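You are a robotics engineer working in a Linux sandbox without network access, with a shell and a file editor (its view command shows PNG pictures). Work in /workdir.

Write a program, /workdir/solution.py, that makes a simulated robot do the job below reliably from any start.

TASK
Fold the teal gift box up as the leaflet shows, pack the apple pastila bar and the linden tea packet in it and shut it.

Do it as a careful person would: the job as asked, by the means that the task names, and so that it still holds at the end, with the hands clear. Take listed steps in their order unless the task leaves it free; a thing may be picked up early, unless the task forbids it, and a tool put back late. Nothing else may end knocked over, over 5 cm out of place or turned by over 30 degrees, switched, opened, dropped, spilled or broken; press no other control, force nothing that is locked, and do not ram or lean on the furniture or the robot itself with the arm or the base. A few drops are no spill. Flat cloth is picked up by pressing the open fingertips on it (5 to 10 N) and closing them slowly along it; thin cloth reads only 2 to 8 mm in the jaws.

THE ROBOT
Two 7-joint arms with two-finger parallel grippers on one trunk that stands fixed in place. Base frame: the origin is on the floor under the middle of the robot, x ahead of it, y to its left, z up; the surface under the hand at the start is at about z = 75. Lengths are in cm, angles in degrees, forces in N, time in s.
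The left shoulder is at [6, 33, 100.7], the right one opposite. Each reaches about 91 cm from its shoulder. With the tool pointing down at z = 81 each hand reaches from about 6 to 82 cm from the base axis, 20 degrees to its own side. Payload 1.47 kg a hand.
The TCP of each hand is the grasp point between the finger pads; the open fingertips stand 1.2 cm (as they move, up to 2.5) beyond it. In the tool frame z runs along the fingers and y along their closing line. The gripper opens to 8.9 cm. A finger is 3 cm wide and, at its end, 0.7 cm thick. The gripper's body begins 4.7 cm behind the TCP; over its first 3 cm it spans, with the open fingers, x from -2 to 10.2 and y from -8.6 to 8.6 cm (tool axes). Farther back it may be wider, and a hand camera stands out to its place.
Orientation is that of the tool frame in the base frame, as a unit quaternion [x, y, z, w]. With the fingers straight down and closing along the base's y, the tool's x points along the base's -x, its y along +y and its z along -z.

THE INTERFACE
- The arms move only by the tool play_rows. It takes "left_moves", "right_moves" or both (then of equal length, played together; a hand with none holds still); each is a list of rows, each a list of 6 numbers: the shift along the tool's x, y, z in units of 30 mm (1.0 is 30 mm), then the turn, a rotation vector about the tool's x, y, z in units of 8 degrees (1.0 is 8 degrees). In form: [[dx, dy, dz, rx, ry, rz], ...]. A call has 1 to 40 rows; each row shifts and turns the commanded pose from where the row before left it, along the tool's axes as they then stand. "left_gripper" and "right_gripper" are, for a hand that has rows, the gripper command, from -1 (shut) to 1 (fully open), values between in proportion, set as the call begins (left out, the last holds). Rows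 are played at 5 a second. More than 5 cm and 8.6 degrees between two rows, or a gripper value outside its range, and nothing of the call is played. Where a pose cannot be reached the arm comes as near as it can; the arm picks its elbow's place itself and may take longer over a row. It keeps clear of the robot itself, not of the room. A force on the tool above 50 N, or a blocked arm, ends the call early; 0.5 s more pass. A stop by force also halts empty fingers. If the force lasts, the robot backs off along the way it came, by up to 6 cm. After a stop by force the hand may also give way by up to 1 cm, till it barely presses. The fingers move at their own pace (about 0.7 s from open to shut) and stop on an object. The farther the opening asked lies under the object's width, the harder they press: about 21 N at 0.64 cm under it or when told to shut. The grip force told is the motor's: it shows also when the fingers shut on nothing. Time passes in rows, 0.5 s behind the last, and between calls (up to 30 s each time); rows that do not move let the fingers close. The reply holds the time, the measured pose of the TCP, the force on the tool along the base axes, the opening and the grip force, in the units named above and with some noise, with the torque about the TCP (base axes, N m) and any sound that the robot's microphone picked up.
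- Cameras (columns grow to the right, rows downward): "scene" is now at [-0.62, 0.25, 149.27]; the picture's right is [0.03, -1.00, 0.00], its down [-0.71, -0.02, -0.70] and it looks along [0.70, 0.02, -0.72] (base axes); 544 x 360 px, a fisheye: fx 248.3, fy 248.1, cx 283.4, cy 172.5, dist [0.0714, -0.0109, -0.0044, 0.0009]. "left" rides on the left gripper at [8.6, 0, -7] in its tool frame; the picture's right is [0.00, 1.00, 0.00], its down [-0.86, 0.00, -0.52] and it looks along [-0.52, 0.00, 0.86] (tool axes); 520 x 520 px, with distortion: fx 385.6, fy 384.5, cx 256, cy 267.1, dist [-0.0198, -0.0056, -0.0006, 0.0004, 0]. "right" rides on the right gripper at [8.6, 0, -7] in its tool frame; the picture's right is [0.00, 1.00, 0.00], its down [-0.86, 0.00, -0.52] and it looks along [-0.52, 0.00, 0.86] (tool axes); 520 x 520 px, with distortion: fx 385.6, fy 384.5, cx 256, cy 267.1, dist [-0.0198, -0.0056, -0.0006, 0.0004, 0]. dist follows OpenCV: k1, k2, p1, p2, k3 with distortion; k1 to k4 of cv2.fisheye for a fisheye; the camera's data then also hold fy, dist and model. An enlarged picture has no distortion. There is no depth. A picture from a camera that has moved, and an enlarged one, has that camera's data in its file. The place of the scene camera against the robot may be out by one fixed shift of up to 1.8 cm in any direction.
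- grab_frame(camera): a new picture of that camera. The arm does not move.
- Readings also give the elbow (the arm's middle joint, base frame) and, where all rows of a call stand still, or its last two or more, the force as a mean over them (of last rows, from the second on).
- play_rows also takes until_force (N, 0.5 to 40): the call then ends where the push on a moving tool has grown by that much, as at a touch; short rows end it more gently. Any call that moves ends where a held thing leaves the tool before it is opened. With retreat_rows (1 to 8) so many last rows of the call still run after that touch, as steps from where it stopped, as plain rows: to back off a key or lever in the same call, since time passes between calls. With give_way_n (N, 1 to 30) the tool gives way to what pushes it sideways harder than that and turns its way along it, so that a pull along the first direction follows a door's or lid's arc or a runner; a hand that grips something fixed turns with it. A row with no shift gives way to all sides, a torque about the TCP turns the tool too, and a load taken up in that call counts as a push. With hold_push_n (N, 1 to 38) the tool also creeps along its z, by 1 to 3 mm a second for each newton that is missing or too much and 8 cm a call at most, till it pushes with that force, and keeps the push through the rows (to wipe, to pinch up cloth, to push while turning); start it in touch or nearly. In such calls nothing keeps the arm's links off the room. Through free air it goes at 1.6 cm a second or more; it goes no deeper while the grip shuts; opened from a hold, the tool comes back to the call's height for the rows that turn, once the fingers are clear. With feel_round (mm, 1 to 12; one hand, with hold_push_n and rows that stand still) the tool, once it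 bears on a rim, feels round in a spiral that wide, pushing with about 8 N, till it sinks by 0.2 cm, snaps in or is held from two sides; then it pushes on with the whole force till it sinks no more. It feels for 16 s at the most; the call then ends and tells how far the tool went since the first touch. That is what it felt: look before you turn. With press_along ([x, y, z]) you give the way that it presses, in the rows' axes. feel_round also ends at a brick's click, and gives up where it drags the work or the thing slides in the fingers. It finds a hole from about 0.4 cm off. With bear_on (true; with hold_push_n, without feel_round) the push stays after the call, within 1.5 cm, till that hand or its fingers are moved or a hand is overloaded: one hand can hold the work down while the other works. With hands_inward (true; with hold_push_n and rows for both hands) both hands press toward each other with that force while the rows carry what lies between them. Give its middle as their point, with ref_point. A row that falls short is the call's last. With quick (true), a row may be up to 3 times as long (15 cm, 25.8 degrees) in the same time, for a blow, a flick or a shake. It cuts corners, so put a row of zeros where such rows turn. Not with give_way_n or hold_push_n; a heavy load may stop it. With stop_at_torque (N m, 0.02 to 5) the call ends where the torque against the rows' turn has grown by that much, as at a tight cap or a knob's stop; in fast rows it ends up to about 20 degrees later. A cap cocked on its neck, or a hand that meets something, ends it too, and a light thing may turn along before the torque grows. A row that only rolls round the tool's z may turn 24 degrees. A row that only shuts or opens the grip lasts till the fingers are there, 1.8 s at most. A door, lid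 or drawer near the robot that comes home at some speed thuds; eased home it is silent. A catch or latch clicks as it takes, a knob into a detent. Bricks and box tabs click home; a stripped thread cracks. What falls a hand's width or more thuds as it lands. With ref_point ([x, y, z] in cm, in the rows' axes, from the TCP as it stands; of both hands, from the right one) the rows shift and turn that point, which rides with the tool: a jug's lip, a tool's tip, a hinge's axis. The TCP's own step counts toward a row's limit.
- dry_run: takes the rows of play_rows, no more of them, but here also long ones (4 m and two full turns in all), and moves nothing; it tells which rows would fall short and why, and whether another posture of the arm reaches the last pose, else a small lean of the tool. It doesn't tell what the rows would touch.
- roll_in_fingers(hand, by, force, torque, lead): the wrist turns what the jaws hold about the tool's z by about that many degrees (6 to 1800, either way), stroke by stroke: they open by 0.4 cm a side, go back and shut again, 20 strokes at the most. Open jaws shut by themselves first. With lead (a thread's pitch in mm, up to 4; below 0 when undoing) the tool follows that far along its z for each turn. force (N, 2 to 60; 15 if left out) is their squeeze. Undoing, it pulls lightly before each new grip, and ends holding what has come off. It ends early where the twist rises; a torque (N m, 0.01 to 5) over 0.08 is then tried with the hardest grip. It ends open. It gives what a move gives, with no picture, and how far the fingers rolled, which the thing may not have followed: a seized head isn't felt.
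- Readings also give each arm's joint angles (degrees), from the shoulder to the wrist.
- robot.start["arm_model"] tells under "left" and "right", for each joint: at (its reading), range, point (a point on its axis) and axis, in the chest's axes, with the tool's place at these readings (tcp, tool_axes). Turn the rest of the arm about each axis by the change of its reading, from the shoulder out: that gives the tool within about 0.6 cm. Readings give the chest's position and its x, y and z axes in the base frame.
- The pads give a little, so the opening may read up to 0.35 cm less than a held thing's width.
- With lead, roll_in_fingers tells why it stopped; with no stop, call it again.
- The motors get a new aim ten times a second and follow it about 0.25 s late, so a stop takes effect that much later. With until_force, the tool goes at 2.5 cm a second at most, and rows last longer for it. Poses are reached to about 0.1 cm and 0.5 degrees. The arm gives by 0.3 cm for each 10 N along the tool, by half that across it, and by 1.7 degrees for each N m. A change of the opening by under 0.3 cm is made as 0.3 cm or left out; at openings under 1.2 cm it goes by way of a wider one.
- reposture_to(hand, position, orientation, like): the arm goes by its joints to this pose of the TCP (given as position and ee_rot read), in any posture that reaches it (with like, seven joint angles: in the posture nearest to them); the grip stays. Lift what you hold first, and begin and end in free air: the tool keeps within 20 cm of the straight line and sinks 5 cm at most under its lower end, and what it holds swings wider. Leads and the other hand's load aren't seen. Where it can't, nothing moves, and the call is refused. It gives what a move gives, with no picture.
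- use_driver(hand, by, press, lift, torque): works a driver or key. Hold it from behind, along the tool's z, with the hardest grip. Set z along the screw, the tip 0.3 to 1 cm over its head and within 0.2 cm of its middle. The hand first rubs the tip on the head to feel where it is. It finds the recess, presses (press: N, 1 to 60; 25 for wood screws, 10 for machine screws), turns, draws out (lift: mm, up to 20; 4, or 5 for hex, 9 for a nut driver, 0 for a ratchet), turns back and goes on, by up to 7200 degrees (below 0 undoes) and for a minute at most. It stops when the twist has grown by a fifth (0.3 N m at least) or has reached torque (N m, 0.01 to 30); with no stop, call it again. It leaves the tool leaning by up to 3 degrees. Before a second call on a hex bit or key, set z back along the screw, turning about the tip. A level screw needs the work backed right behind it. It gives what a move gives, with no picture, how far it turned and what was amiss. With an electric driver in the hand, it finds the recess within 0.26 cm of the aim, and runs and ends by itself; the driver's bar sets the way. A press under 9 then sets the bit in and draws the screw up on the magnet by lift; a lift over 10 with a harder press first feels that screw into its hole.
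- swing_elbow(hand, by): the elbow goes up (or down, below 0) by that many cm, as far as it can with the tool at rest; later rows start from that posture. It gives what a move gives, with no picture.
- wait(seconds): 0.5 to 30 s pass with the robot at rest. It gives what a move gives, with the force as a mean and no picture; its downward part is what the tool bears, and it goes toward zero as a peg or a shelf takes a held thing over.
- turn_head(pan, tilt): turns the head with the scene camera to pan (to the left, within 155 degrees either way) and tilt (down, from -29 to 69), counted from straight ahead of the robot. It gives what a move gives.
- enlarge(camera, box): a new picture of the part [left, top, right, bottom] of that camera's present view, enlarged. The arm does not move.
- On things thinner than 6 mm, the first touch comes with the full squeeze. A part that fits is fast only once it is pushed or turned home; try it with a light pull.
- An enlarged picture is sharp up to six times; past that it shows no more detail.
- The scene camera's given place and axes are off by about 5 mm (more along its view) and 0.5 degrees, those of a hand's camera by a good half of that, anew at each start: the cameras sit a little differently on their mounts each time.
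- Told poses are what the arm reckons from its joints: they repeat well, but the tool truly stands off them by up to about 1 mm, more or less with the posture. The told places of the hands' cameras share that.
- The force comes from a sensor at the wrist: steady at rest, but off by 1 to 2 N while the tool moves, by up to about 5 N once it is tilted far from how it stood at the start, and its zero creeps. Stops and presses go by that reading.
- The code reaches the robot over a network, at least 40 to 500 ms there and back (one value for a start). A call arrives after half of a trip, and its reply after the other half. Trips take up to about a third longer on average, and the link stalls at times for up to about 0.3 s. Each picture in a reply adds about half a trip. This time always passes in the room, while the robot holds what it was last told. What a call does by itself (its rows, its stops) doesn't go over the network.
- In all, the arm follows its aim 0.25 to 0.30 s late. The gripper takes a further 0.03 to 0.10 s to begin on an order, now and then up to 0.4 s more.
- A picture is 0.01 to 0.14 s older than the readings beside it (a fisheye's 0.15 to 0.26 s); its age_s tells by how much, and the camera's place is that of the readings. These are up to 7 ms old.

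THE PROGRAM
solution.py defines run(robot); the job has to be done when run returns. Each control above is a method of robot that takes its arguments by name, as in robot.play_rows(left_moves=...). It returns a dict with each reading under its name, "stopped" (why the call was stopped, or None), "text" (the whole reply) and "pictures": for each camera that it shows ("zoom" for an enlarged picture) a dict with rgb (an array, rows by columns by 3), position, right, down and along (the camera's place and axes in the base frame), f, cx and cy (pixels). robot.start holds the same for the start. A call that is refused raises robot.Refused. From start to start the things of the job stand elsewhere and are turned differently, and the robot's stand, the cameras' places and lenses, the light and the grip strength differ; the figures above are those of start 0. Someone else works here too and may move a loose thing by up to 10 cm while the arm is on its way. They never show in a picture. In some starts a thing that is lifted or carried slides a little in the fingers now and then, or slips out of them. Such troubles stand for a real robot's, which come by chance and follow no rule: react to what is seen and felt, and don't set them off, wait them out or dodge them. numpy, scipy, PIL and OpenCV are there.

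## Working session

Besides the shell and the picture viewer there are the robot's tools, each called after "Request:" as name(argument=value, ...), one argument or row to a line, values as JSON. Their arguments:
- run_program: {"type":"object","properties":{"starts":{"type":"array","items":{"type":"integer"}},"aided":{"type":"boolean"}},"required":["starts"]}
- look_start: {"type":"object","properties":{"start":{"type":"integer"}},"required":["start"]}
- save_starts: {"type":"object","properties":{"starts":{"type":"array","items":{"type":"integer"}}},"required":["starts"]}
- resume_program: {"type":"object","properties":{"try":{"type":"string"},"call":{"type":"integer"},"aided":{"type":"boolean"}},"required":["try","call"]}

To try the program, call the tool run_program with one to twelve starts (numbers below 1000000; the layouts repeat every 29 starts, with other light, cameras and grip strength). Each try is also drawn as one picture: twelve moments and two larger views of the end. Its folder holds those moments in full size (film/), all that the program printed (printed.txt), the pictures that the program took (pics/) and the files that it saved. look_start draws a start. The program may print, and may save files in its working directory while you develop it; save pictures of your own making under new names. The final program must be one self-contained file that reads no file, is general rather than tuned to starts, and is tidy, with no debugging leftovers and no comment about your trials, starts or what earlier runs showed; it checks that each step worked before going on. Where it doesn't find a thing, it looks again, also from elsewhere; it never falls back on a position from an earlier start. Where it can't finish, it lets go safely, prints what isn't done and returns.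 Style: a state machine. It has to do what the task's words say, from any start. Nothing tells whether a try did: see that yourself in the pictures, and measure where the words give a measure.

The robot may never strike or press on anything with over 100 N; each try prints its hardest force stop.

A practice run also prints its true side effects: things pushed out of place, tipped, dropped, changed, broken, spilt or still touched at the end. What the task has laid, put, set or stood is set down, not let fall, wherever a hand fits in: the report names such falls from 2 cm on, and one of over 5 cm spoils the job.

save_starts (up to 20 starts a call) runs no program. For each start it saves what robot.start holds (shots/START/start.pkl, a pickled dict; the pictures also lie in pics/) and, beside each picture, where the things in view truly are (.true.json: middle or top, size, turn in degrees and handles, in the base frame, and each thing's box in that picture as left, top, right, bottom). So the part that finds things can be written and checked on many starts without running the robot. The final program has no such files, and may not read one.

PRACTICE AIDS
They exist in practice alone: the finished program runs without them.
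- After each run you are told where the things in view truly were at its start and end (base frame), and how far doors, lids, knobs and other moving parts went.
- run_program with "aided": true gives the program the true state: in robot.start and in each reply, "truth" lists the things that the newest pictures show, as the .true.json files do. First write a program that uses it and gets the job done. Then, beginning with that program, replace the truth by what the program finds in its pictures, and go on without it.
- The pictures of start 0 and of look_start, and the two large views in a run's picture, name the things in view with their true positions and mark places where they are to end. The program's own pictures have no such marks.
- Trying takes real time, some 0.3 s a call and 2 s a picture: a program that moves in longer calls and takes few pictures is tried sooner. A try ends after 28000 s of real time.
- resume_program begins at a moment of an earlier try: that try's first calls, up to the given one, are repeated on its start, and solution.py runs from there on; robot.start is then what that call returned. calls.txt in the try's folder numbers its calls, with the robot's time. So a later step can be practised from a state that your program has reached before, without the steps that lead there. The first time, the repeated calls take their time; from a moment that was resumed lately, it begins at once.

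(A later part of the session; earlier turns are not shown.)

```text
#143 fold_ears F88 B72 L-30: 
#165 lock_sides F88 B72 L-30: [192 stop: left tool] w0.92 [201 heard click, click] 
#203 lock_sides F89 B89 L-30: [223 stop: left tool] w0.92 [227 heard click, click] 
#236 pack F89 B89 L-30: yellow at [-35.2 -12.1   0. ] true [-35.4 -12.1   1. ] 0 False slide 0.16 [0.13 0.06 1.83] 0 yellow at [-0.1  0.2  0.3] true [-0.   0.1  1.3] 0 True 
#256 pack F89 B89 L-30: red at [ 34.7 -12.    0. ] true [ 34.7 -11.8   1. ] 0 False Trouble in packing the tea and the bar: the left hand does not hold the apple pastila bar.

#268 recover F89 B89 L-30: 
#269 pack F89 B89 L-30: red at [ 26.9 -10.3   0. ] true [ 26.9 -10.1   1. ] 0 False slide 0.10 [0.35 0.02 2.02] 0 red at [0.1 0.5 2.1] true [0.3 0.3 3.1] 0 True 
#289 bend_wings F89 B89 L-30: 
#299 crease_wings F89 B89 L-24: w5.04 Trouble in creasing the lid's wings: the left hand, 5.0 cm open, does not hold the folded wing.

#313 recover F89 B89 L-24: <314 a0.11 lid-34/-27 T-3/1 Rw0/71 Lw45/64 e-3.34,0.93,-40.4 moved18.5> 
#319 bend_wings F89 B89 L-25: 
#330 crease_wings F91 B83 L-25: w0.79 w0.79 <338 a0.85 lid38/20 e0.10,-0.33,0.1> 
#338 shut_lid F91 B83 L38: [347 stop: left tool] 
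#360 press_lid F91 B83 L90: The box is folded, packed and shut.
real 2436s

start 8: the program ran to its end; ended at 729 s after 341 calls; force stops 0; side effects: none; picture: runs/082_start8/film.png
truly, at the start (base frame, cm): teal gift box middle [56.5, 3.2, 75.1], turned -69.0 degrees; apple pastila bar middle [63.7, 36.5, 75.9], turned -100.0 degrees; teal gift box inside top [56.9, 3.4, 75.3], turned -69.0 degrees; linden tea packet middle [60.3, -27.6, 75.9], turned -97.0 degrees; teal gift box left inner wall middle [49.9, 20.9, 75.1], turned to 0.0 degrees (shut 90.0, open 0.0); teal gift box left front ear middle [44.9, 10.5, 75.1], turned to -0.0 degrees (shut 90.0, open 0.0); teal gift box left wall top middle [51.1, 17.7, 75.1], turned to 0.0 degrees (shut 90.0, open 0.0); teal gift box left outer wall middle [52.3, 14.5, 75.1], turned to -0.0 degrees (shut 90.0, open 0.0); teal gift box left back ear middle [60.6, 16.4, 75.1], turned to 0.0 degrees (shut 90.0, open 0.0); teal gift box front wall middle [48.6, 0.2, 75.1], turned to 0.0 degrees (shut 90.0, open 0.0); teal gift box back wall middle [64.6, 6.2, 75.1], turned to -0.0 degrees (shut 90.0, open 0.0); teal gift box left lid wing middle [68.9, 18.5, 75.1], turned to 0.0 degrees (shut 90.0, open 0.0); teal gift box right front ear middle [52.5, -9.9, 75.1], turned to -0.0 degrees (shut 90.0, open 0.0); teal gift box lid middle [72.4, 9.2, 75.1], turned to -0.0 degrees (shut 90.0, open 0.0); teal gift box right outer wall middle [60.7, -8.0, 75.1], turned to -0.0 degrees (shut 90.0, open 0.0); teal gift box right back ear middle [68.2, -4.0, 75.1], turned to 0.0 degrees (shut 90.0, open 0.0)
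truly, at the end (base frame, cm): teal gift box middle [49.2, -2.5, 75.1], turned 93.0 degrees; apple pastila bar middle [49.2, -2.2, 78.0], turned -86.0 degrees; teal gift box inside top [48.8, -2.5, 75.3], turned 93.0 degrees; linden tea packet middle [49.0, -2.3, 76.2], turned -176.0 degrees; scrap tray middle [58.5, 74.5, 76.4], turned -90.0 degrees
truly, parts that move: teal gift box left inner wall turns from 90 (shut) to 0 (open) degrees: 0 at the start, 0 to 109.8 on the way, 90.1 at the end; teal gift box left front ear turns from 90 (shut) to 0 (open) degrees: -0 at the start, -27.9 to 156.8 on the way, 89.5 at the end; teal gift box left wall top turns from 90 (shut) to 0 (open) degrees: 0 at the start, 0 to 98.8 on the way, 89.3 at the end; teal gift box left outer wall turns from 90 (shut) to 0 (open) degrees: -0 at the start, -0.6 to 90.5 on the way, 89.6 at the end; teal gift box left back ear turns from 90 (shut) to 0 (open) degrees: 0 at the start, -12.1 to 156.4 on the way, 89.5 at the end; teal gift box front wall turns from 90 (shut) to 0 (open) degrees: 0 at the start, 0 to 148.6 on the way, 89.2 at the end; teal gift box back wall turns from 90 (shut) to 0 (open) degrees: -0 at the start, -0.1 to 140.7 on the way, 91.2 at the end; teal gift box left lid wing turns from 90 (shut) to 0 (open) degrees: 0 at the start, 0 to 172 on the way, 103.3 at the end

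#0 survey F0 B0 L0: <6 a0.98 e-1.67,0.13,-0.7> 
#15 make_room F0 B0 L0: 
#31 raise_front F0 B0 L0: <53 a0.92 moved1.0> 
#62 crease_front F89 B0 L0: <70 a0.95 Rfe-8/-13> 
#70 raise_back F82 B0 L0: <79 a0.91 tilt4.9/5> 
#90 crease_back F87 B34 L2: [98 stop: left tool] <100 a0.89 Rbe-8/-1> 
#100 fold_ears F86 B78 L-27: 
#132 fold_ears F88 B73 L-30: 
#154 lock_sides F88 B73 L-29: w0.92 [189 heard click, click] 
#191 lock_sides F89 B89 L-29: w0.92 [214 heard click, click] 
#223 pack F89 B89 L-29: yellow at [-35.1 -14.5   0. ] true [-35.3 -14.3   0.8] 0 False slide -0.11 [-0.08  0.01  1.96] 0 yellow at [0.1 0.2 0.3] true [-0.   0.3  1.1] 0 True 
#243 pack F89 B89 L-29: red at [ 36.3 -15.    0. ] true [ 36.3 -14.9   0.8] 0 False slide 0.02 [-0.09 -0.04  2.15] 0 red at [0.1 0.3 2.1] true [0.1 0.2 2.9] 0 True 
#263 bend_wings F89 B89 L-29: 
#273 crease_wings F89 B89 L-23: w5.24 Trouble in creasing the lid's wings: the left hand, 5.2 cm open, does not hold the folded wing.

#287 recover F89 B89 L-23: <288 a0.83 Rw50/42 moved2.2> 
#288 bend_wings F89 B89 L-29: 
#289 crease_wings F89 B89 L-29: w0.49 Trouble in creasing the lid's wings: the left hand, 0.5 cm open, does not hold the folded wing.

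#303 recover F89 B89 L-29: <304 a0.91 moved3.9> 
#304 bend_wings F89 B89 L-30: 
#305 crease_wings F89 B89 L-32: w0.79 w0.76 <313 a0.94 lid26/21 e0.02,-0.29,0.2> 
#313 shut_lid F89 B89 L26: [330 stop: left tool] 
#335 press_lid F89 B89 L90: The box is folded, packed and shut.
real 2228s

start 9: the program ran to its end; ended at 618 s after 311 calls; force stops 0; side effects: none; picture: runs/082_start9/film.png
truly, at the start (base frame, cm): teal gift box middle [47.7, 13.8, 75.1], turned -65.0 degrees; apple pastila bar middle [54.3, 45.5, 75.9], turned -127.0 degrees; teal gift box inside top [48.0, 14.0, 75.3], turned -65.0 degrees; linden tea packet middle [57.2, -14.4, 75.9], turned -39.0 degrees; teal gift box left wall top middle [41.1, 27.9, 75.1], turned to 0.0 degrees (shut 90.0, open 0.0); teal gift box left inner wall middle [39.7, 31.0, 75.1], turned to 0.0 degrees (shut 90.0, open 0.0); teal gift box left outer wall middle [42.6, 24.7, 75.1], turned to -0.0 degrees (shut 90.0, open 0.0); teal gift box left front ear middle [35.4, 20.1, 75.1], turned to -0.0 degrees (shut 90.0, open 0.0); teal gift box left back ear middle [50.7, 27.3, 75.1], turned to 0.0 degrees (shut 90.0, open 0.0); teal gift box front wall middle [39.9, 10.2, 75.1], turned to 0.0 degrees (shut 90.0, open 0.0); teal gift box back wall middle [55.4, 17.5, 75.1], turned to -0.0 degrees (shut 90.0, open 0.0); teal gift box left lid wing middle [58.8, 30.1, 75.1], turned to 0.0 degrees (shut 90.0, open 0.0); teal gift box lid middle [63.0, 21.0, 75.1], turned to -0.0 degrees (shut 90.0, open 0.0); teal gift box right front ear middle [44.7, 0.4, 75.1], turned to -0.0 degrees (shut 90.0, open 0.0); teal gift box right outer wall middle [52.8, 3.0, 75.1], turned to -0.0 degrees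 (shut 90.0, open 0.0)
truly, at the end (base frame, cm): teal gift box middle [49.9, 2.2, 75.1], turned 88.0 degrees; apple pastila bar middle [50.0, 2.2, 78.0], turned -93.0 degrees; teal gift box inside top [49.5, 2.2, 75.3], turned 88.0 degrees; linden tea packet middle [49.9, 2.2, 76.2], turned -2.0 degrees
truly, parts that move: teal gift box left wall top turns from 90 (shut) to 0 (open) degrees: 0 at the start, 0 to 98.9 on the way, 89.1 at the end; teal gift box left inner wall turns from 90 (shut) to 0 (open) degrees: 0 at the start, 0 to 109.7 on the way, 90.3 at the end; teal gift box left outer wall turns from 90 (shut) to 0 (open) degrees: -0 at the start, -0 to 90.4 on the way, 89.6 at the end; teal gift box left front ear turns from 90 (shut) to 0 (open) degrees: -0 at the start, -32.4 to 157 on the way, 89.5 at the end; teal gift box left back ear turns from 90 (shut) to 0 (open) degrees: 0 at the start, -10.3 to 157.1 on the way, 89.5 at the end; teal gift box front wall turns from 90 (shut) to 0 (open) degrees: 0 at the start, 0 to 149.6 on the way, 89.2 at the end; teal gift box back wall turns from 90 (shut) to 0 (open) degrees: -0 at the start, -0.2 to 139.9 on the way, 91.2 at the end; teal gift box left lid wing turns from 90 (shut) to 0 (open) degrees: 0 at the start, 0 to 172 on the way, 102.9 at the end

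#0 survey F0 B0 L0: <6 a0.95 e1.18,-0.92,-0.1> 
#15 make_room F0 B0 L0: 
#31 raise_front F0 B0 L0: <54 a0.92 moved1.2> 
#63 crease_front F89 B0 L0: <71 a0.92 Rfe-8/-15> 
#71 raise_back F82 B0 L0: <80 a0.97 tilt5.0/5> 
#91 crease_back F86 B34 L2: [99 stop: left tool] <101 a0.90 Rbe-8/-1> 
#101 fold_ears F86 B77 L-27: 
#133 fold_ears F88 B71 L-27: 
#155 lock_sides F88 B70 L-27: w0.92 [190 heard click, click] 
#192 lock_sides F89 B89 L-27: w0.92 [216 heard click, click] 
#224 pack F89 B89 L-27: yellow at [-28.3 -21.    0. ] true [-28.4 -21.    0.8] 0 False slide -0.12 [-0.1   0.09  1.99] 0 yellow at [0.3 0.1 0.3] true [-0.1  0.2  1.1] 0 True 
#244 pack F89 B89 L-27: red at [45.  -4.5  0. ] true [44.9 -4.4  0.8] 0 False slide 0.04 [-0.02  0.03  1.95] 0 red at [0.  0.3 2.1] true [-0.1  0.3  2.9] 0 True 
#264 bend_wings F89 B89 L-27: 
#274 crease_wings F89 B89 L-23: w1.0 w0.59 <282 a0.76 lid31/19 tilt0.0/4 e0.10,-0.42,-0.1 moved1.7> 
#282 shut_lid F89 B89 L31: [291 stop: left tool] [300 stop: left tool] 
#305 press_lid F89 B89 L89: The box is folded, packed and shut.
real 1929s

start 10: the program ran to its end; ended at 699 s after 321 calls; force stops 0; side effects: none; picture: runs/082_start10/film.png
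truly, at the start (base frame, cm): teal gift box middle [51.2, 9.8, 75.1], turned -113.0 degrees; apple pastila bar middle [53.2, 35.8, 75.9], turned 60.0 degrees; teal gift box inside top [51.5, 9.6, 75.3], turned -113.0 degrees; linden tea packet middle [55.6, -24.9, 75.9], turned 138.0 degrees; teal gift box left front ear middle [47.6, 23.0, 75.1], turned to -0.0 degrees (shut 90.0, open 0.0); teal gift box left outer wall middle [55.8, 20.8, 75.1], turned to -0.0 degrees (shut 90.0, open 0.0); teal gift box front wall middle [43.3, 13.0, 75.1], turned to 0.0 degrees (shut 90.0, open 0.0); teal gift box left wall top middle [57.1, 24.1, 75.1], turned to 0.0 degrees (shut 90.0, open 0.0); teal gift box left inner wall middle [58.4, 27.2, 75.1], turned to 0.0 degrees (shut 90.0, open 0.0); teal gift box right inner wall middle [43.9, -7.7, 75.1], turned to 0.0 degrees (shut 90.0, open 0.0); teal gift box right wall top middle [45.2, -4.5, 75.1], turned to 0.0 degrees (shut 90.0, open 0.0); teal gift box left back ear middle [63.1, 16.6, 75.1], turned to 0.0 degrees (shut 90.0, open 0.0); teal gift box right outer wall middle [46.6, -1.3, 75.1], turned to -0.0 degrees (shut 90.0, open 0.0); teal gift box right front ear middle [39.2, 2.9, 75.1], turned to -0.0 degrees (shut 90.0, open 0.0); teal gift box back wall middle [59.1, 6.5, 75.1], turned to -0.0 degrees (shut 90.0, open 0.0); teal gift box right back ear middle [54.8, -3.5, 75.1], turned to 0.0 degrees (shut 90.0, open 0.0)
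truly, at the end (base frame, cm): teal gift box middle [49.2, 0.5, 75.1], turned 87.0 degrees; apple pastila bar middle [49.3, 0.2, 78.0], turned 88.0 degrees; teal gift box inside top [48.8, 0.6, 75.3], turned 87.0 degrees; linden tea packet middle [48.6, 0.6, 76.2], turned 178.0 degrees; scrap tray middle [53.5, 74.5, 76.4], turned -90.0 degrees
truly, parts that move: teal gift box left front ear turns from 90 (shut) to 0 (open) degrees: -0 at the start, -27.8 to 159.1 on the way, 89.5 at the end; teal gift box left outer wall turns from 90 (shut) to 0 (open) degrees: -0 at the start, -0 to 90.4 on the way, 89.6 at the end; teal gift box front wall turns from 90 (shut) to 0 (open) degrees: 0 at the start, 0 to 148.5 on the way, 89.2 at the end; teal gift box left wall top turns from 90 (shut) to 0 (open) degrees: 0 at the start, 0 to 99.2 on the way, 93.2 at the end; teal gift box left inner wall turns from 90 (shut) to 0 (open) degrees: 0 at the start, 0 to 109.6 on the way, 86.2 at the end; teal gift box right inner wall turns from 90 (shut) to 0 (open) degrees: 0 at the start, 0 to 109.9 on the way, 86.3 at the end; teal gift box right wall top turns from 90 (shut) to 0 (open) degrees: 0 at the start, 0 to 99 on the way, 93.1 at the end; teal gift box left back ear turns from 90 (shut) to 0 (open) degrees: 0 at the start, -9.1 to 151.8 on the way, 89.5 at the end

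#0 survey F0 B0 L0: <6 a0.97 e0.50,-0.83,0.3> 
#15 make_room F0 B0 L0: 
#42 raise_front F0 B0 L0: 
#74 crease_front F90 B0 L0: <82 a0.89 Lfe-8/-13> 
#82 raise_back F82 B0 L0: <91 a0.92 tilt4.9/5> 
#102 crease_back F87 B34 L2: [110 stop: left tool] <112 a0.84 Lbe-8/-1> 
#112 fold_ears F87 B77 L-26: 
#144 fold_ears F88 B72 L-26: 
#166 lock_sides F88 B72 L-26: w0.91 [194 heard click, click] 
#202 lock_sides F89 B89 L-27: w0.91 [225 heard click, click] 
#234 pack F89 B89 L-27: yellow at [-29.1 -11.2   0. ] true [-29.1 -11.2   0.7] 0 False slide 0.00 [-0.45  0.13  2.28] 0 yellow at [0.  0.  0.3] true [-0.   0.6  1. ] 0 True 
#254 pack F89 B89 L-27: red at [41.4 -9.6  0. ] true [41.5 -9.3  0.7] 0 False slide 0.40 [0.11 0.03 2.39] 0 red at [-0.4 -0.1  2.1] true [-0.4 -0.   2.8] 0 True 
#274 bend_wings F89 B89 L-27: 
#284 crease_wings F89 B89 L-21: [287 stop: left tool] w0.81 w0.81 <293 a0.92 lid25/21> 
#293 shut_lid F89 B89 L25: [310 stop: left tool] 
#315 press_lid F89 B89 L85: The box is folded, packed and shut.
real 2100s

start 11: the program ran to its end; ended at 738 s after 358 calls; force stops 0; side effects: none; picture: runs/082_start11/film.png
truly, at the start (base frame, cm): teal gift box middle [54.6, 3.7, 75.1], turned -119.0 degrees; apple pastila bar middle [55.4, 41.7, 75.9], turned 71.0 degrees; teal gift box inside top [54.9, 3.5, 75.3], turned -119.0 degrees; linden tea packet middle [54.3, -22.6, 75.9], turned -148.0 degrees; teal gift box left front ear middle [52.4, 17.3, 75.1], turned to -0.0 degrees (shut 90.0, open 0.0); teal gift box front wall middle [47.1, 7.8, 75.1], turned to 0.0 degrees (shut 90.0, open 0.0); teal gift box right front ear middle [42.0, -1.8, 75.1], turned to -0.0 degrees (shut 90.0, open 0.0); teal gift box right inner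 wall middle [45.6, -12.9, 75.1], turned to 0.0 degrees (shut 90.0, open 0.0); teal gift box right wall top middle [47.2, -9.9, 75.1], turned to 0.0 degrees (shut 90.0, open 0.0); teal gift box right outer wall middle [48.9, -6.8, 75.1], turned to -0.0 degrees (shut 90.0, open 0.0); teal gift box left outer wall middle [60.3, 14.3, 75.1], turned to -0.0 degrees (shut 90.0, open 0.0); teal gift box left wall top middle [62.0, 17.3, 75.1], turned to 0.0 degrees (shut 90.0, open 0.0); teal gift box left inner wall middle [63.6, 20.3, 75.1], turned to 0.0 degrees (shut 90.0, open 0.0); teal gift box right back ear middle [56.8, -9.9, 75.1], turned to 0.0 degrees (shut 90.0, open 0.0); teal gift box left back ear middle [67.2, 9.2, 75.1], turned to 0.0 degrees (shut 90.0, open 0.0); teal gift box back wall middle [62.1, -0.4, 75.1], turned to -0.0 degrees (shut 90.0, open 0.0)
truly, at the end (base frame, cm): teal gift box middle [49.6, 0.3, 75.1], turned 88.0 degrees; apple pastila bar middle [48.7, -1.3, 78.0], turned 95.0 degrees; teal gift box inside top [49.2, 0.3, 75.3], turned 88.0 degrees; linden tea packet middle [49.9, -0.4, 76.2], turned 169.0 degrees
truly, parts that move: teal gift box left front ear turns from 90 (shut) to 0 (open) degrees: -0 at the start, -27.9 to 159 on the way, 89.5 at the end; teal gift box front wall turns from 90 (shut) to 0 (open) degrees: 0 at the start, 0 to 148.6 on the way, 89.2 at the end; teal gift box right front ear turns from 90 (shut) to 0 (open) degrees: -0 at the start, -27.9 to 159.5 on the way, 89.5 at the end; teal gift box right inner wall turns from 90 (shut) to 0 (open) degrees: 0 at the start, 0 to 109.9 on the way, 89.8 at the end; teal gift box right wall top turns from 90 (shut) to 0 (open) degrees: 0 at the start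, 0 to 98.5 on the way, 89.6 at the end; teal gift box right outer wall turns from 90 (shut) to 0 (open) degrees: -0 at the start, -0.1 to 90.5 on the way, 89.6 at the end; teal gift box left outer wall turns from 90 (shut) to 0 (open) degrees: -0 at the start, -0 to 90.4 on the way, 89.6 at the end; teal gift box left wall top turns from 90 (shut) to 0 (open) degrees: 0 at the start, 0 to 99 on the way, 93 at the end

#0 survey F0 B0 L0: <6 a0.98 e-0.20,0.61,0.4> 
#15 make_room F0 B0 L0: 
#31 raise_front F0 B0 L0: <54 a0.91 moved1.2> 
#63 crease_front F90 B0 L0: <71 a0.84 Lfe-8/-13> 
#71 raise_back F82 B0 L0: <80 a0.91 tilt4.4/5> 
#91 crease_back F87 B35 L2: [99 stop: left tool] <101 a0.86 Lbe-8/-1> 
#101 fold_ears F87 B78 L-28: 
#133 fold_ears F88 B72 L-29: 
#155 lock_sides F88 B72 L-29: w0.94 [189 heard click, click] 
#191 lock_sides F89 B89 L-29: w0.94 [214 heard click, click] 
#223 pack F89 B89 L-29: yellow at [-29.2 -11.    0. ] true [-29.3 -10.9   0.9] 0 False slide 0.00 [-0.28  0.02  1.85] 0 yellow at [0.  0.2 0.3] true [0.1 0.5 1.2] 0 True 
#243 pack F89 B89 L-29: red at [41.5 -5.6  0. ] true [41.5 -5.3  0.9] 0 False slide -0.10 [0.08 0.08 1.82] 0 red at [0.1 0.1 2.1] true [-0.   0.1  3. ] 0 True 
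#263 bend_wings F89 B89 L-29: 
#273 crease_wings F89 B89 L-22: w4.82 [279 stop: left tool] Trouble in creasing the lid's wings: the left hand, 4.8 cm open, does not hold the folded wing.

#288 recover F89 B89 L-22: <289 a0.93 moved13.5> 
#289 bend_wings F89 B89 L-25: 
#300 crease_wings F91 B83 L-25: w0.79 w0.76 <308 a0.86 lid37/20 tilt0.0/2 e0.05,-0.41,-0.2> 
#308 shut_lid F91 B83 L37: [317 stop: left tool] [326 stop: left tool] <331 a0.96 moved1.3> 
#331 press_lid F91 B83 L82: Trouble in pressing the lid home: the lid does not stay shut.

#337 recover F91 B83 L82: 
#338 press_lid F91 B83 L82: Trouble in pressing the lid home: the lid does not stay shut.

#344 recover F91 B83 L82: 
#345 press_lid F91 B83 L82: Trouble in pressing the lid home: the lid does not stay shut.

#351 recover F91 B83 L82: 
#352 press_lid F91 B83 L82: The box is folded, packed and shut.
real 2294s

start 12: the program ran to its end; ended at 656 s after 312 calls; force stops 0; side effects: none; picture: runs/082_start12/film.png
truly, at the start (base frame, cm): teal gift box middle [60.7, 7.2, 75.1], turned -123.0 degrees; apple pastila bar middle [67.4, 42.7, 75.9], turned 148.0 degrees; teal gift box inside top [61.0, 7.0, 75.3], turned -123.0 degrees; linden tea packet middle [64.8, -23.1, 75.9], turned 59.0 degrees; scrap tray middle [63.5, 79.5, 76.4], turned -90.0 degrees
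truly, at the end (base frame, cm): teal gift box middle [55.0, 0.5, 75.1], turned 87.0 degrees; apple pastila bar middle [55.7, 0.5, 78.0], turned -92.0 degrees; teal gift box inside top [54.6, 0.6, 75.3], turned 87.0 degrees; linden tea packet middle [54.9, 0.6, 76.2], turned -2.0 degrees
truly, parts that move: teal gift box left outer wall turns from 90 (shut) to 0 (open) degrees: -0 at the start, -0 to 90.4 on the way, 89.6 at the end; teal gift box left wall top turns from 90 (shut) to 0 (open) degrees: 0 at the start, 0 to 99.4 on the way, 93 at the end; teal gift box left front ear turns from 90 (shut) to 0 (open) degrees: -0 at the start, -34.6 to 157 on the way, 89.5 at the end; teal gift box left inner wall turns from 90 (shut) to 0 (open) degrees: 0 at the start, 0 to 110.4 on the way, 86.3 at the end; teal gift box left back ear turns from 90 (shut) to 0 (open) degrees: 0 at the start, -14.2 to 160.3 on the way, 89.5 at the end; teal gift box front wall turns from 90 (shut) to 0 (open) degrees: 0 at the start, 0 to 150.2 on the way, 89.2 at the end; teal gift box back wall turns from 90 (shut) to 0 (open) degrees: -0 at the start, -0.1 to 141.8 on the way, 91.2 at the end; teal gift box left lid wing turns from 90 (shut) to 0 (open) degrees: 0 at the start, 0 to 172 on the way, 102.9 at the end

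#0 survey F0 B0 L0: <6 a0.92 e-0.32,0.33,0.1> 
#15 make_room F0 B0 L0: 
#31 raise_front F0 B0 L0: <55 a0.93 moved1.1> 
#64 crease_front F90 B0 L0: <72 a0.83 Lfe-8/-16> 
#72 raise_back F82 B0 L0: <81 a0.89 tilt5.3/5> 
#92 crease_back F87 B35 L2: [95 stop: left tool] [101 stop: left tool] <103 a0.83 Lbe-8/-1> 
#103 fold_ears F87 B78 L-29: <134 a0.83 Lbe89/93> 
#135 fold_ears F88 B72 L-30: 
#157 lock_sides F88 B72 L-30: w0.93 [192 heard click, click] 
#194 lock_sides F89 B89 L-29: w0.93 [217 heard click, click] 
#226 pack F89 B89 L-29: yellow at [-28.6 -13.    0. ] true [-28.6 -13.1   0.8] 0 False slide 0.26 [-0.16 -0.12  2.13] 0 yellow at [0.1 0.2 0.3] true [0.1 0.6 1.1] 0 True 
#246 pack F89 B89 L-29: red at [ 42.3 -12.7   0. ] true [ 42.3 -12.5   0.8] 0 False slide 0.06 [0.   0.01 2.2 ] 0 red at [0.1 0.1 2.1] true [0.  0.  2.9] 0 True 
#266 bend_wings F89 B89 L-29: 
#276 crease_wings F89 B89 L-23: w0.81 w0.81 <284 a0.76 lid29/18 tilt0.0/3 e0.04,-0.48,0.1> 
#284 shut_lid F89 B89 L29: [301 stop: left tool] 
#306 press_lid F89 B89 L90: The box is folded, packed and shut.
real 2016s

start 13: the program ran to its end; ended at 742 s after 321 calls; force stops 0; side effects: none; picture: runs/082_start13/film.png
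truly, at the start (base frame, cm): teal gift box middle [61.0, -5.5, 75.1], turned -58.0 degrees; apple pastila bar middle [63.1, 34.0, 75.9], turned 134.0 degrees; teal gift box inside top [61.4, -5.3, 75.3], turned -58.0 degrees; linden tea packet middle [63.0, -35.9, 75.9], turned -132.0 degrees; teal gift box front wall middle [53.8, -9.9, 75.1], turned to 0.0 degrees (shut 90.0, open 0.0); teal gift box left inner wall middle [51.1, 10.6, 75.1], turned to 0.0 degrees (shut 90.0, open 0.0); teal gift box right front ear middle [59.6, -19.1, 75.1], turned to -0.0 degrees (shut 90.0, open 0.0); teal gift box left front ear middle [48.2, -0.6, 75.1], turned to -0.0 degrees (shut 90.0, open 0.0); teal gift box left wall top middle [52.9, 7.7, 75.1], turned to 0.0 degrees (shut 90.0, open 0.0); teal gift box left outer wall middle [54.7, 4.7, 75.1], turned to -0.0 degrees (shut 90.0, open 0.0); teal gift box right outer wall middle [67.4, -15.7, 75.1], turned to -0.0 degrees (shut 90.0, open 0.0); teal gift box left back ear middle [62.5, 8.2, 75.1], turned to 0.0 degrees (shut 90.0, open 0.0); teal gift box right wall top middle [69.2, -18.6, 75.1], turned to 0.0 degrees (shut 90.0, open 0.0); teal gift box right inner wall middle [71.0, -21.5, 75.1], turned to 0.0 degrees (shut 90.0, open 0.0)
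truly, at the end (base frame, cm): teal gift box middle [55.4, -0.4, 75.1], turned 87.0 degrees; apple pastila bar middle [55.6, -1.0, 78.0], turned -93.0 degrees; teal gift box inside top [55.0, -0.4, 75.3], turned 87.0 degrees; linden tea packet middle [55.5, -0.5, 76.2], turned 177.0 degrees; scrap tray middle [63.5, 64.5, 76.4], turned -90.0 degrees
truly, parts that move: teal gift box front wall turns from 90 (shut) to 0 (open) degrees: 0 at the start, 0 to 149.9 on the way, 89.2 at the end; teal gift box left inner wall turns from 90 (shut) to 0 (open) degrees: 0 at the start, 0 to 109.7 on the way, 86.3 at the end; teal gift box right front ear turns from 90 (shut) to 0 (open) degrees: -0 at the start, -33.8 to 160.4 on the way, 89.5 at the end; teal gift box left front ear turns from 90 (shut) to 0 (open) degrees: -0 at the start, -33.8 to 156.2 on the way, 89.5 at the end; teal gift box left wall top turns from 90 (shut) to 0 (open) degrees: 0 at the start, 0 to 98.9 on the way, 93.1 at the end; teal gift box left outer wall turns from 90 (shut) to 0 (open) degrees: -0 at the start, -0 to 90.4 on the way, 89.6 at the end; teal gift box right outer wall turns from 90 (shut) to 0 (open) degrees: -0 at the start, -0 to 90.4 on the way, 89.6 at the end; teal gift box left back ear turns from 90 (shut) to 0 (open) degrees: 0 at the start, -21 to 153.5 on the way, 89.5 at the end

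#0 survey F0 B0 L0: <6 a0.84 e1.74,-0.16,0.6> 
#15 make_room F0 B0 L0: 
#42 raise_front F0 B0 L0: <65 a0.97 moved1.1> 
#74 crease_front F90 B0 L0: <82 a0.97 Rfe-8/-16> 
#82 raise_back F83 B0 L0: <91 a0.94 tilt4.9/5> 
#102 crease_back F88 B35 L2: [105 stop: left tool] 
#112 fold_ears F88 B80 L-29: <143 a0.67 Rfe89/93> 
#144 fold_ears F88 B74 L-35: 
#166 lock_sides F88 B74 L-31: w0.91 [195 heard click, click] 
#203 lock_sides F89 B89 L-31: <209 a0.93 e-0.05,-0.36,0.1> w0.91 [232 heard click, click] 
#235 pack F89 B89 L-31: yellow at [-37.  -10.6   0. ] true [-36.9 -10.5   0.9] 0 False slide 0.02 [0.05 0.06 1.91] 0 yellow at [-0.1  0.2  0.3] true [-0.   0.1  1.2] 0 True 
#255 pack F89 B89 L-31: red at [ 34.2 -13.    0. ] true [ 34.4 -12.9   0.9] 0 False slide -0.15 [-0.6   0.    2.02] 1 red at [0.1 0.1 2.1] true [-0.5  0.1  3. ] 0 True 
#275 bend_wings F89 B89 L-31: 
#285 crease_wings F89 B89 L-24: w0.79 w0.77 <293 a0.92 lid26/22> 
#293 shut_lid F89 B89 L26: [310 stop: left tool] 
#315 press_lid F89 B89 L90: The box is folded, packed and shut.
real 2323s

start 14: the program ran to its end; ended at 702 s after 321 calls; force stops 0; side effects: none; picture: runs/082_start14/film.png
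truly, at the start (base frame, cm): teal gift box middle [58.0, 11.0, 75.1], turned -96.0 degrees; apple pastila bar middle [63.8, 38.0, 75.9], turned -162.0 degrees; teal gift box inside top [58.4, 10.9, 75.3], turned -96.0 degrees; linden tea packet middle [59.1, -27.7, 75.9], turned -98.0 degrees; teal gift box right inner wall middle [56.1, -7.8, 75.1], turned to 0.0 degrees (shut 90.0, open 0.0); teal gift box right front ear middle [48.5, 1.0, 75.1], turned to -0.0 degrees (shut 90.0, open 0.0); teal gift box right wall top middle [56.4, -4.4, 75.1], turned to 0.0 degrees (shut 90.0, open 0.0); teal gift box right outer wall middle [56.8, -1.0, 75.1], turned to -0.0 degrees (shut 90.0, open 0.0); teal gift box right back ear middle [65.2, -0.7, 75.1], turned to 0.0 degrees (shut 90.0, open 0.0); teal gift box front wall middle [49.5, 11.8, 75.1], turned to 0.0 degrees (shut 90.0, open 0.0); teal gift box back wall middle [66.5, 10.1, 75.1], turned to -0.0 degrees (shut 90.0, open 0.0); teal gift box right lid wing middle [73.8, -0.7, 75.1], turned to 0.0 degrees (shut 90.0, open 0.0); scrap tray middle [58.5, 74.5, 76.4], turned -90.0 degrees; teal gift box left front ear middle [50.7, 22.6, 75.1], turned to -0.0 degrees (shut 90.0, open 0.0)
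truly, at the end (base frame, cm): teal gift box middle [49.7, 0.8, 75.1], turned 86.0 degrees; apple pastila bar middle [49.8, 1.1, 78.0], turned -94.0 degrees; teal gift box inside top [49.3, 0.9, 75.3], turned 86.0 degrees; linden tea packet middle [49.1, 1.1, 76.2], turned 176.0 degrees; scrap tray middle [58.5, 74.5, 76.4], turned -90.0 degrees
truly, parts that move: teal gift box right inner wall turns from 90 (shut) to 0 (open) degrees: 0 at the start, 0 to 110.1 on the way, 90.7 at the end; teal gift box right front ear turns from 90 (shut) to 0 (open) degrees: -0 at the start, -34.6 to 151.9 on the way, 89.5 at the end; teal gift box right wall top turns from 90 (shut) to 0 (open) degrees: 0 at the start, 0 to 98.7 on the way, 88.7 at the end; teal gift box right outer wall turns from 90 (shut) to 0 (open) degrees: -0 at the start, -0.1 to 90.4 on the way, 89.6 at the end; teal gift box right back ear turns from 90 (shut) to 0 (open) degrees: 0 at the start, -13.4 to 154.8 on the way, 89.5 at the end; teal gift box front wall turns from 90 (shut) to 0 (open) degrees: 0 at the start, 0 to 150.1 on the way, 89.2 at the end; teal gift box back wall turns from 90 (shut) to 0 (open) degrees: -0 at the start, -0.1 to 141.4 on the way, 91.2 at the end; teal gift box right lid wing turns from 90 (shut) to 0 (open) degrees: 0 at the start, -0.6 to 172 on the way, 103.3 at the end

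#0 survey F0 B0 L0: <6 a0.97 e-0.22,0.84,-0.5> 
#15 make_room F0 B0 L0: 
#42 raise_front F0 B0 L0: <65 a0.88 moved1.3> 
#74 crease_front F89 B0 L0: <82 a0.92 Lfe-8/-17> 
#82 raise_back F82 B0 L0: <91 a0.91 tilt4.9/5> 
#102 crease_back F87 B35 L2: [110 stop: left tool] <112 a0.88 Lbe-8/-1> 
#112 fold_ears F87 B78 L-28: <128 a0.54> 
#144 fold_ears F88 B72 L-31: 
#166 lock_sides F88 B73 L-33: w0.92 [201 heard click, click] 
#203 lock_sides F89 B89 L-33: w0.92 [232 heard click, click] 
#235 pack F89 B89 L-33: yellow at [-28.4 -13.2   0. ] true [-28.6 -13.4   0.9] 0 False slide 0.18 [-0.07  0.03  1.88] 1 yellow at [-0.3  0.4  0.3] true [0.1 0.5 1.2] 0 True 
#255 pack F89 B89 L-33: red at [ 41.4 -12.3   0. ] true [ 41.4 -12.1   0.9] 0 False slide 0.12 [ 0.19 -0.02  1.92] 0 red at [0.1 0.  2.1] true [0.1 0.  3. ] 0 True 
#275 bend_wings F89 B89 L-33: <285 a0.89 lid-29/-26> 
#285 crease_wings F89 B89 L-29: w0.79 w0.79 <293 a0.92 lid26/21> 
#293 shut_lid F89 B89 L26: [310 stop: left tool] 
#315 press_lid F89 B89 L91: The box is folded, packed and shut.
real 2208s

start 16: the program ran to its end; ended at 693 s after 331 calls; force stops 0; side effects: none; picture: runs/082_start16/film.png
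truly, at the start (base frame, cm): teal gift box middle [55.1, -9.2, 75.1], turned -34.0 degrees; apple pastila bar middle [57.6, 23.3, 75.9], turned 153.0 degrees; teal gift box inside top [55.3, -8.9, 75.3], turned -34.0 degrees; linden tea packet middle [55.4, -37.7, 75.9], turned -153.0 degrees; teal gift box left back ear middle [50.7, 3.8, 75.1], turned to 0.0 degrees (shut 90.0, open 0.0); teal gift box left inner wall middle [39.4, 1.3, 75.1], turned to 0.0 degrees (shut 90.0, open 0.0); teal gift box left lid wing middle [56.2, 10.5, 75.1], turned to 0.0 degrees (shut 90.0, open 0.0); teal gift box left wall top middle [42.2, -0.6, 75.1], turned to 0.0 degrees (shut 90.0, open 0.0); teal gift box left outer wall middle [45.1, -2.5, 75.1], turned to -0.0 degrees (shut 90.0, open 0.0); teal gift box back wall middle [59.8, -2.1, 75.1], turned to -0.0 degrees (shut 90.0, open 0.0); teal gift box lid middle [64.5, 4.8, 75.1], turned to -0.0 degrees (shut 90.0, open 0.0); teal gift box left front ear middle [41.3, -10.1, 75.1], turned to -0.0 degrees (shut 90.0, open 0.0); teal gift box front wall middle [50.3, -16.3, 75.1], turned to 0.0 degrees (shut 90.0, open 0.0); teal gift box tuck flap middle [69.0, 11.5, 75.1], turned to -0.0 degrees (shut 90.0, open 0.0); teal gift box right front ear middle [59.4, -22.3, 75.1], turned to -0.0 degrees (shut 90.0, open 0.0); teal gift box right lid wing middle [72.8, -0.7, 75.1], turned to 0.0 degrees (shut 90.0, open 0.0)
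truly, at the end (base frame, cm): teal gift box middle [50.4, 0.6, 75.1], turned 90.0 degrees; apple pastila bar middle [51.1, 0.5, 78.0], turned -90.0 degrees; teal gift box inside top [50.0, 0.6, 75.3], turned 90.0 degrees; linden tea packet middle [50.8, 0.4, 76.2], turned 180.0 degrees; scrap tray middle [53.5, 59.5, 76.4], turned -90.0 degrees
truly, parts that move: teal gift box left back ear turns from 90 (shut) to 0 (open) degrees: 0 at the start, -16.9 to 153.2 on the way, 89.5 at the end; teal gift box left inner wall turns from 90 (shut) to 0 (open) degrees: 0 at the start, 0 to 110.1 on the way, 89.8 at the end; teal gift box left lid wing turns from 90 (shut) to 0 (open) degrees: 0 at the start, 0 to 172 on the way, 102.9 at the end; teal gift box left wall top turns from 90 (shut) to 0 (open) degrees: 0 at the start, 0 to 98.6 on the way, 89.5 at the end; teal gift box left outer wall turns from 90 (shut) to 0 (open) degrees: -0 at the start, -0 to 90.5 on the way, 89.6 at the end; teal gift box back wall turns from 90 (shut) to 0 (open) degrees: -0 at the start, -0.2 to 142.5 on the way, 91.2 at the end; teal gift box lid turns from 90 (shut) to 0 (open) degrees: -0 at the start, -57.4 to 91.3 on the way, 91.3 at the end; teal gift box left front ear turns from 90 (shut) to 0 (open) degrees: -0 at the start, -32.7 to 159.9 on the way, 89.5 at the end

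#0 survey F0 B0 L0: <6 a0.98 e-0.50,0.15,-0.1> 
#15 make_room F0 B0 L0: 
#42 raise_front F0 B0 L0: 
#72 crease_front F90 B0 L0: <80 a0.92 Rfe-8/-16> 
#80 raise_back F82 B0 L0: <89 a0.93 tilt4.8/5 e0.30,-0.00,-0.0> 
#100 crease_back F87 B35 L2: [108 stop: left tool] 
#110 fold_ears F87 B79 L-29: <141 a0.60 Rfe89/93> 
#142 fold_ears F88 B68 L-30: 
#164 lock_sides F88 B70 L-30: <170 a0.56> w0.92 [199 heard click, click] 
#201 lock_sides F89 B89 L-30: <207 a0.89 e-0.06,-0.36,0.3> w0.92 [224 heard click, click] 
#233 pack F89 B89 L-30: yellow at [-38.7  -8.6   0. ] true [-38.7  -8.4   0.9] 0 False Trouble in packing the tea and the bar: a finger met something beside the linden tea packet.

#243 recover F89 B89 L-30: 
#244 pack F89 B89 L-30: yellow at [-35.6  -3.3   0. ] true [-35.6  -3.    0.9] 0 False slide 0.17 [-0.    0.01  1.86] 0 yellow at [-0.1  0.3  0.3] true [0.  0.3 1.2] 0 True 
#264 pack F89 B89 L-30: red at [ 29.3 -13.3   0. ] true [ 29.4 -13.1   0.9] 0 False slide -0.19 [-0.05  0.03  2.05] 0 red at [0.1 0.4 2.1] true [0.1 0.4 3. ] 0 True 
#284 bend_wings F89 B89 L-30: 
#294 crease_wings F89 B89 L-26: w0.95 w0.59 <302 a0.69 lid32/18 tilt0.0/4 e-0.16,-0.65,0.2 moved1.4> 
#302 shut_lid F89 B89 L32: [315 stop: left tool] [320 stop: left tool] 
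#325 press_lid F89 B89 L90: <331 a0.91 e-0.02,-0.28,-0.1> The box is folded, packed and shut.
real 2205s

start 18: the program ran to its end; ended at 745 s after 368 calls; force stops 0; side effects: none; picture: runs/082_start18/film.png
truly, at the start (base frame, cm): teal gift box middle [59.5, -3.9, 75.1], turned -111.0 degrees; apple pastila bar middle [66.9, 33.7, 75.9], turned -128.0 degrees; teal gift box inside top [59.9, -4.0, 75.3], turned -111.0 degrees; linden tea packet middle [63.4, -32.1, 75.9], turned 4.0 degrees; teal gift box right front ear middle [47.8, -11.0, 75.1], turned to -0.0 degrees (shut 90.0, open 0.0); teal gift box right inner wall middle [52.7, -21.5, 75.1], turned to 0.0 degrees (shut 90.0, open 0.0); teal gift box right wall top middle [54.0, -18.4, 75.1], turned to 0.0 degrees (shut 90.0, open 0.0); teal gift box right outer wall middle [55.2, -15.1, 75.1], turned to -0.0 degrees (shut 90.0, open 0.0); scrap tray middle [63.5, 69.5, 76.4], turned -90.0 degrees; teal gift box front wall middle [51.6, -0.8, 75.1], turned to 0.0 degrees (shut 90.0, open 0.0); teal gift box right back ear middle [63.5, -17.1, 75.1], turned to 0.0 degrees (shut 90.0, open 0.0); teal gift box back wall middle [67.5, -7.0, 75.1], turned to -0.0 degrees (shut 90.0, open 0.0); teal gift box right lid wing middle [71.8, -19.4, 75.1], turned to 0.0 degrees (shut 90.0, open 0.0); teal gift box left front ear middle [55.6, 9.3, 75.1], turned to -0.0 degrees (shut 90.0, open 0.0); teal gift box left outer wall middle [63.9, 7.3, 75.1], turned to -0.0 degrees (shut 90.0, open 0.0); teal gift box lid middle [75.3, -10.0, 75.1], turned to -0.0 degrees (shut 90.0, open 0.0)
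truly, at the end (base frame, cm): teal gift box middle [55.1, -1.5, 75.1], turned 88.0 degrees; apple pastila bar middle [55.0, -1.7, 78.0], turned -98.0 degrees; teal gift box inside top [54.7, -1.4, 75.3], turned 88.0 degrees; linden tea packet middle [54.9, -1.9, 76.2], turned -5.0 degrees; scrap tray middle [63.5, 69.5, 76.4], turned -90.0 degrees
truly, parts that move: teal gift box right front ear turns from 90 (shut) to 0 (open) degrees: -0 at the start, -34 to 151.8 on the way, 89.5 at the end; teal gift box right inner wall turns from 90 (shut) to 0 (open) degrees: 0 at the start, 0 to 110.2 on the way, 91 at the end; teal gift box right wall top turns from 90 (shut) to 0 (open) degrees: 0 at the start, 0 to 98.8 on the way, 88.3 at the end; teal gift box right outer wall turns from 90 (shut) to 0 (open) degrees: -0 at the start, -0 to 90.5 on the way, 89.6 at the end; teal gift box front wall turns from 90 (shut) to 0 (open) degrees: 0 at the start, 0 to 150.1 on the way, 89.2 at the end; teal gift box right back ear turns from 90 (shut) to 0 (open) degrees: 0 at the start, -9.2 to 157 on the way, 89.5 at the end; teal gift box back wall turns from 90 (shut) to 0 (open) degrees: -0 at the start, -0.1 to 139.4 on the way, 91.2 at the end; teal gift box right lid wing turns from 90 (shut) to 0 (open) degrees: 0 at the start, -0.6 to 172 on the way, 103.3 at the end

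#0 survey F0 B0 L0: <6 a0.98 e-0.35,0.08,0.4> 
#15 make_room F0 B0 L0: [24 stop: left tool] Trouble in making room round the box: the load slipped out of the fingers.

#28 recover F0 B0 L0: 
#55 make_room F0 B0 L0: 
#59 raise_front F0 B0 L0: <81 a0.92 moved1.1> 
#90 crease_front F90 B0 L0: <98 a0.92 Lfe-8/-16> 
#98 raise_back F82 B0 L0: <107 a0.95 tilt4.9/5> 
#118 crease_back F87 B35 L2: [126 stop: left tool] <128 a0.89 Lbe-8/-1> 
#128 fold_ears F86 B77 L-27: 
#160 fold_ears F89 B76 L-27: 
#182 lock_sides F89 B76 L-27: w0.92 [217 heard click, click] <219 a0.52> 
#219 lock_sides F89 B89 L-27: w0.92 [248 heard click, click] 
#251 pack F89 B89 L-28: yellow at [-32. -12.   0.] true [-32.1 -12.    0.9] 0 False slide 0.16 [0.05 0.02 1.93] 0 yellow at [0.1 0.4 0.3] true [-0.   0.3  1.2] 0 True 
#271 pack F89 B89 L-28: red at [ 38.1 -12.9   0. ] true [ 38.2 -13.1   0.9] 0 False slide -0.31 [0.17 0.05 1.95] 0 red at [0.2 0.  2.1] true [0.4 0.1 3. ] 0 True 
#291 bend_wings F89 B89 L-28: 
#301 crease_wings F89 B89 L-22: w4.72 Trouble in creasing the lid's wings: the left hand, 4.7 cm open, does not hold the folded wing.

#315 recover F89 B89 L-22: <316 a0.12 lid-38/-24 T15/1 Rw81/77 Lw0/103 e-5.67,3.67,-40.0 moved18.5> <321 a0.83 Lw67/103> 
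#321 bend_wings F89 B89 L-23: <322 a0.82 Lw67/103> <324 a0.83 Lw67/103> 
#332 crease_wings F91 B84 L-18: w0.56 w1.0 <340 a0.92 lid34/22 moved1.8> 
#340 shut_lid F91 B84 L34: [357 stop: left tool] 
#362 press_lid F91 B84 L92: The box is folded, packed and shut.
real 2366s
```

```bash
cd /workdir; for s in 8 7 11; do ls runs/082_start$s/pics/*zoom.png | awk -F/ '{print $4}' | tr '\n' ' ' | rev | cut -c1-230 | rev; echo; done; cat dev/ov.py
```

```text
import sys,json,glob,time; sys.path.insert(0,'/workdir/dev')
from shim import *
def overlay(v,st,S=1.5):
    e=Edges(v,st).search(.4); im=cv2.resize(np.uint8(v.rgb[...,::-1]),None,fx=S,fy=S,interpolation=cv2.INTER_CUBIC)
    for p,f,g,u in zip(e.pixels,e.found,e.gap,e.unhidden):
        cv2.circle(im,tuple(int(round((c+.5)*S-.5)) for c in p),2,(0,255,0) if f and abs(g)<.2*e.scale else (0,0,255) if u else (255,0,255),-1)
    return im
def looks(run): return {l[0]:l for l in pickle.load(open(glob.glob(f'/workdir/runs/{run}/looks.pkl')[0],'rb'))}
def sheet(ims,cols=3,size=500):
    ims=[cv2.resize(i,(size,size),interpolation=cv2.INTER_AREA) for i in ims]; ims+=[np.zeros_like(ims[0])]*(-len(ims)%cols)
    cv2.imwrite('/workdir/pics/m.png',np.vstack([np.hstack(ims[i:i+cols]) for i in range(0,len(ims),cols)]))
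if __name__=='__main__':
    ims=[]
    for a in sys.argv[1:]:
        run,ns=a.split(':'); L=looks(run)
        for n in ns.split(','): l=L[int(n)]; ims.append(overlay(View(l[1]),l[4]))
    sheet(ims,min(3,len(ims)))bash: rev: command not found
bash: rev: command not found
bash: rev: command not found
bash: rev: command not found
bash: rev: command not found
bash: rev: command not found
```

```bash
cd /workdir; python dev/ov.py 082_start8:272,288,304 082_start11:331,337,358
```

```text
Traceback (most recent call last):
  File "/workdir/dev/ov.py", line 16, in <module>
    for n in ns.split(','): l=L[int(n)]; ims.append(overlay(View(l[1]),l[4]))
                              ~^^^^^^^^
KeyError: 272
```

View /workdir/pics/m.png

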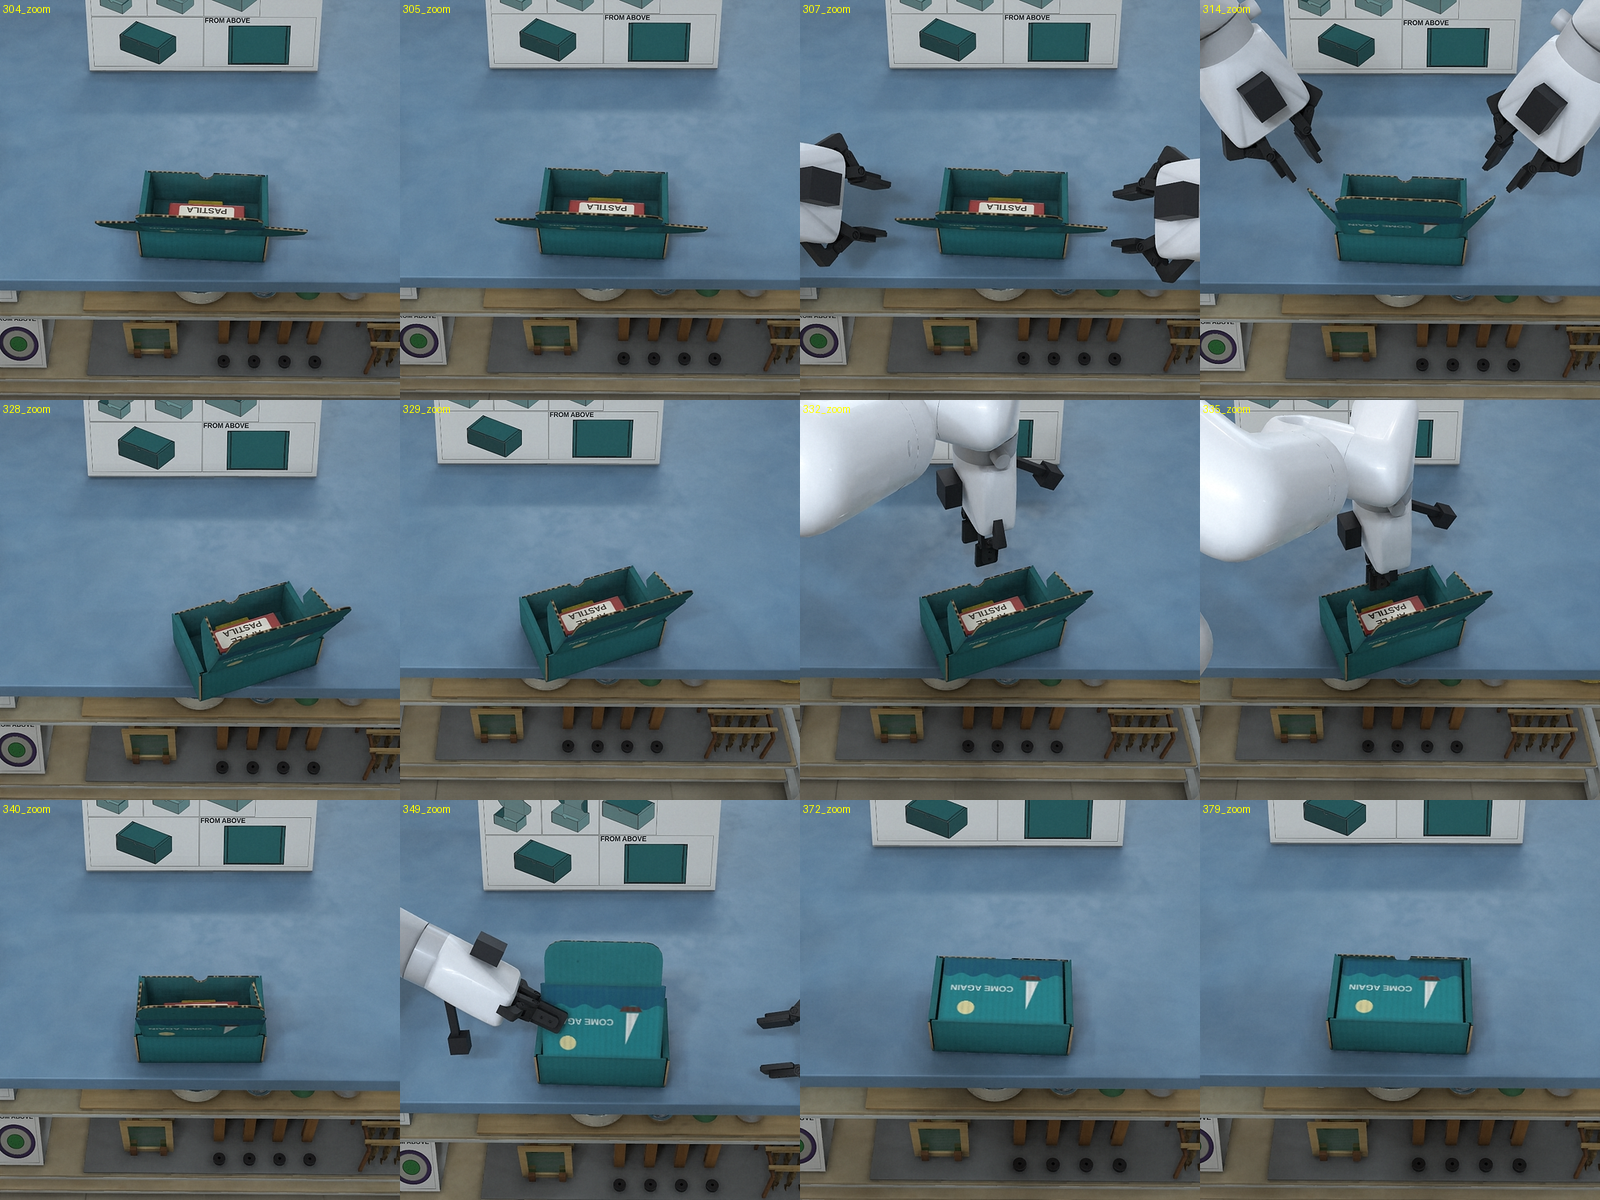

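```bash
cd /workdir; python dev/ov.py 082_start8:273,288,304 082_start11:331,337,358
```

```text
(no output)
```

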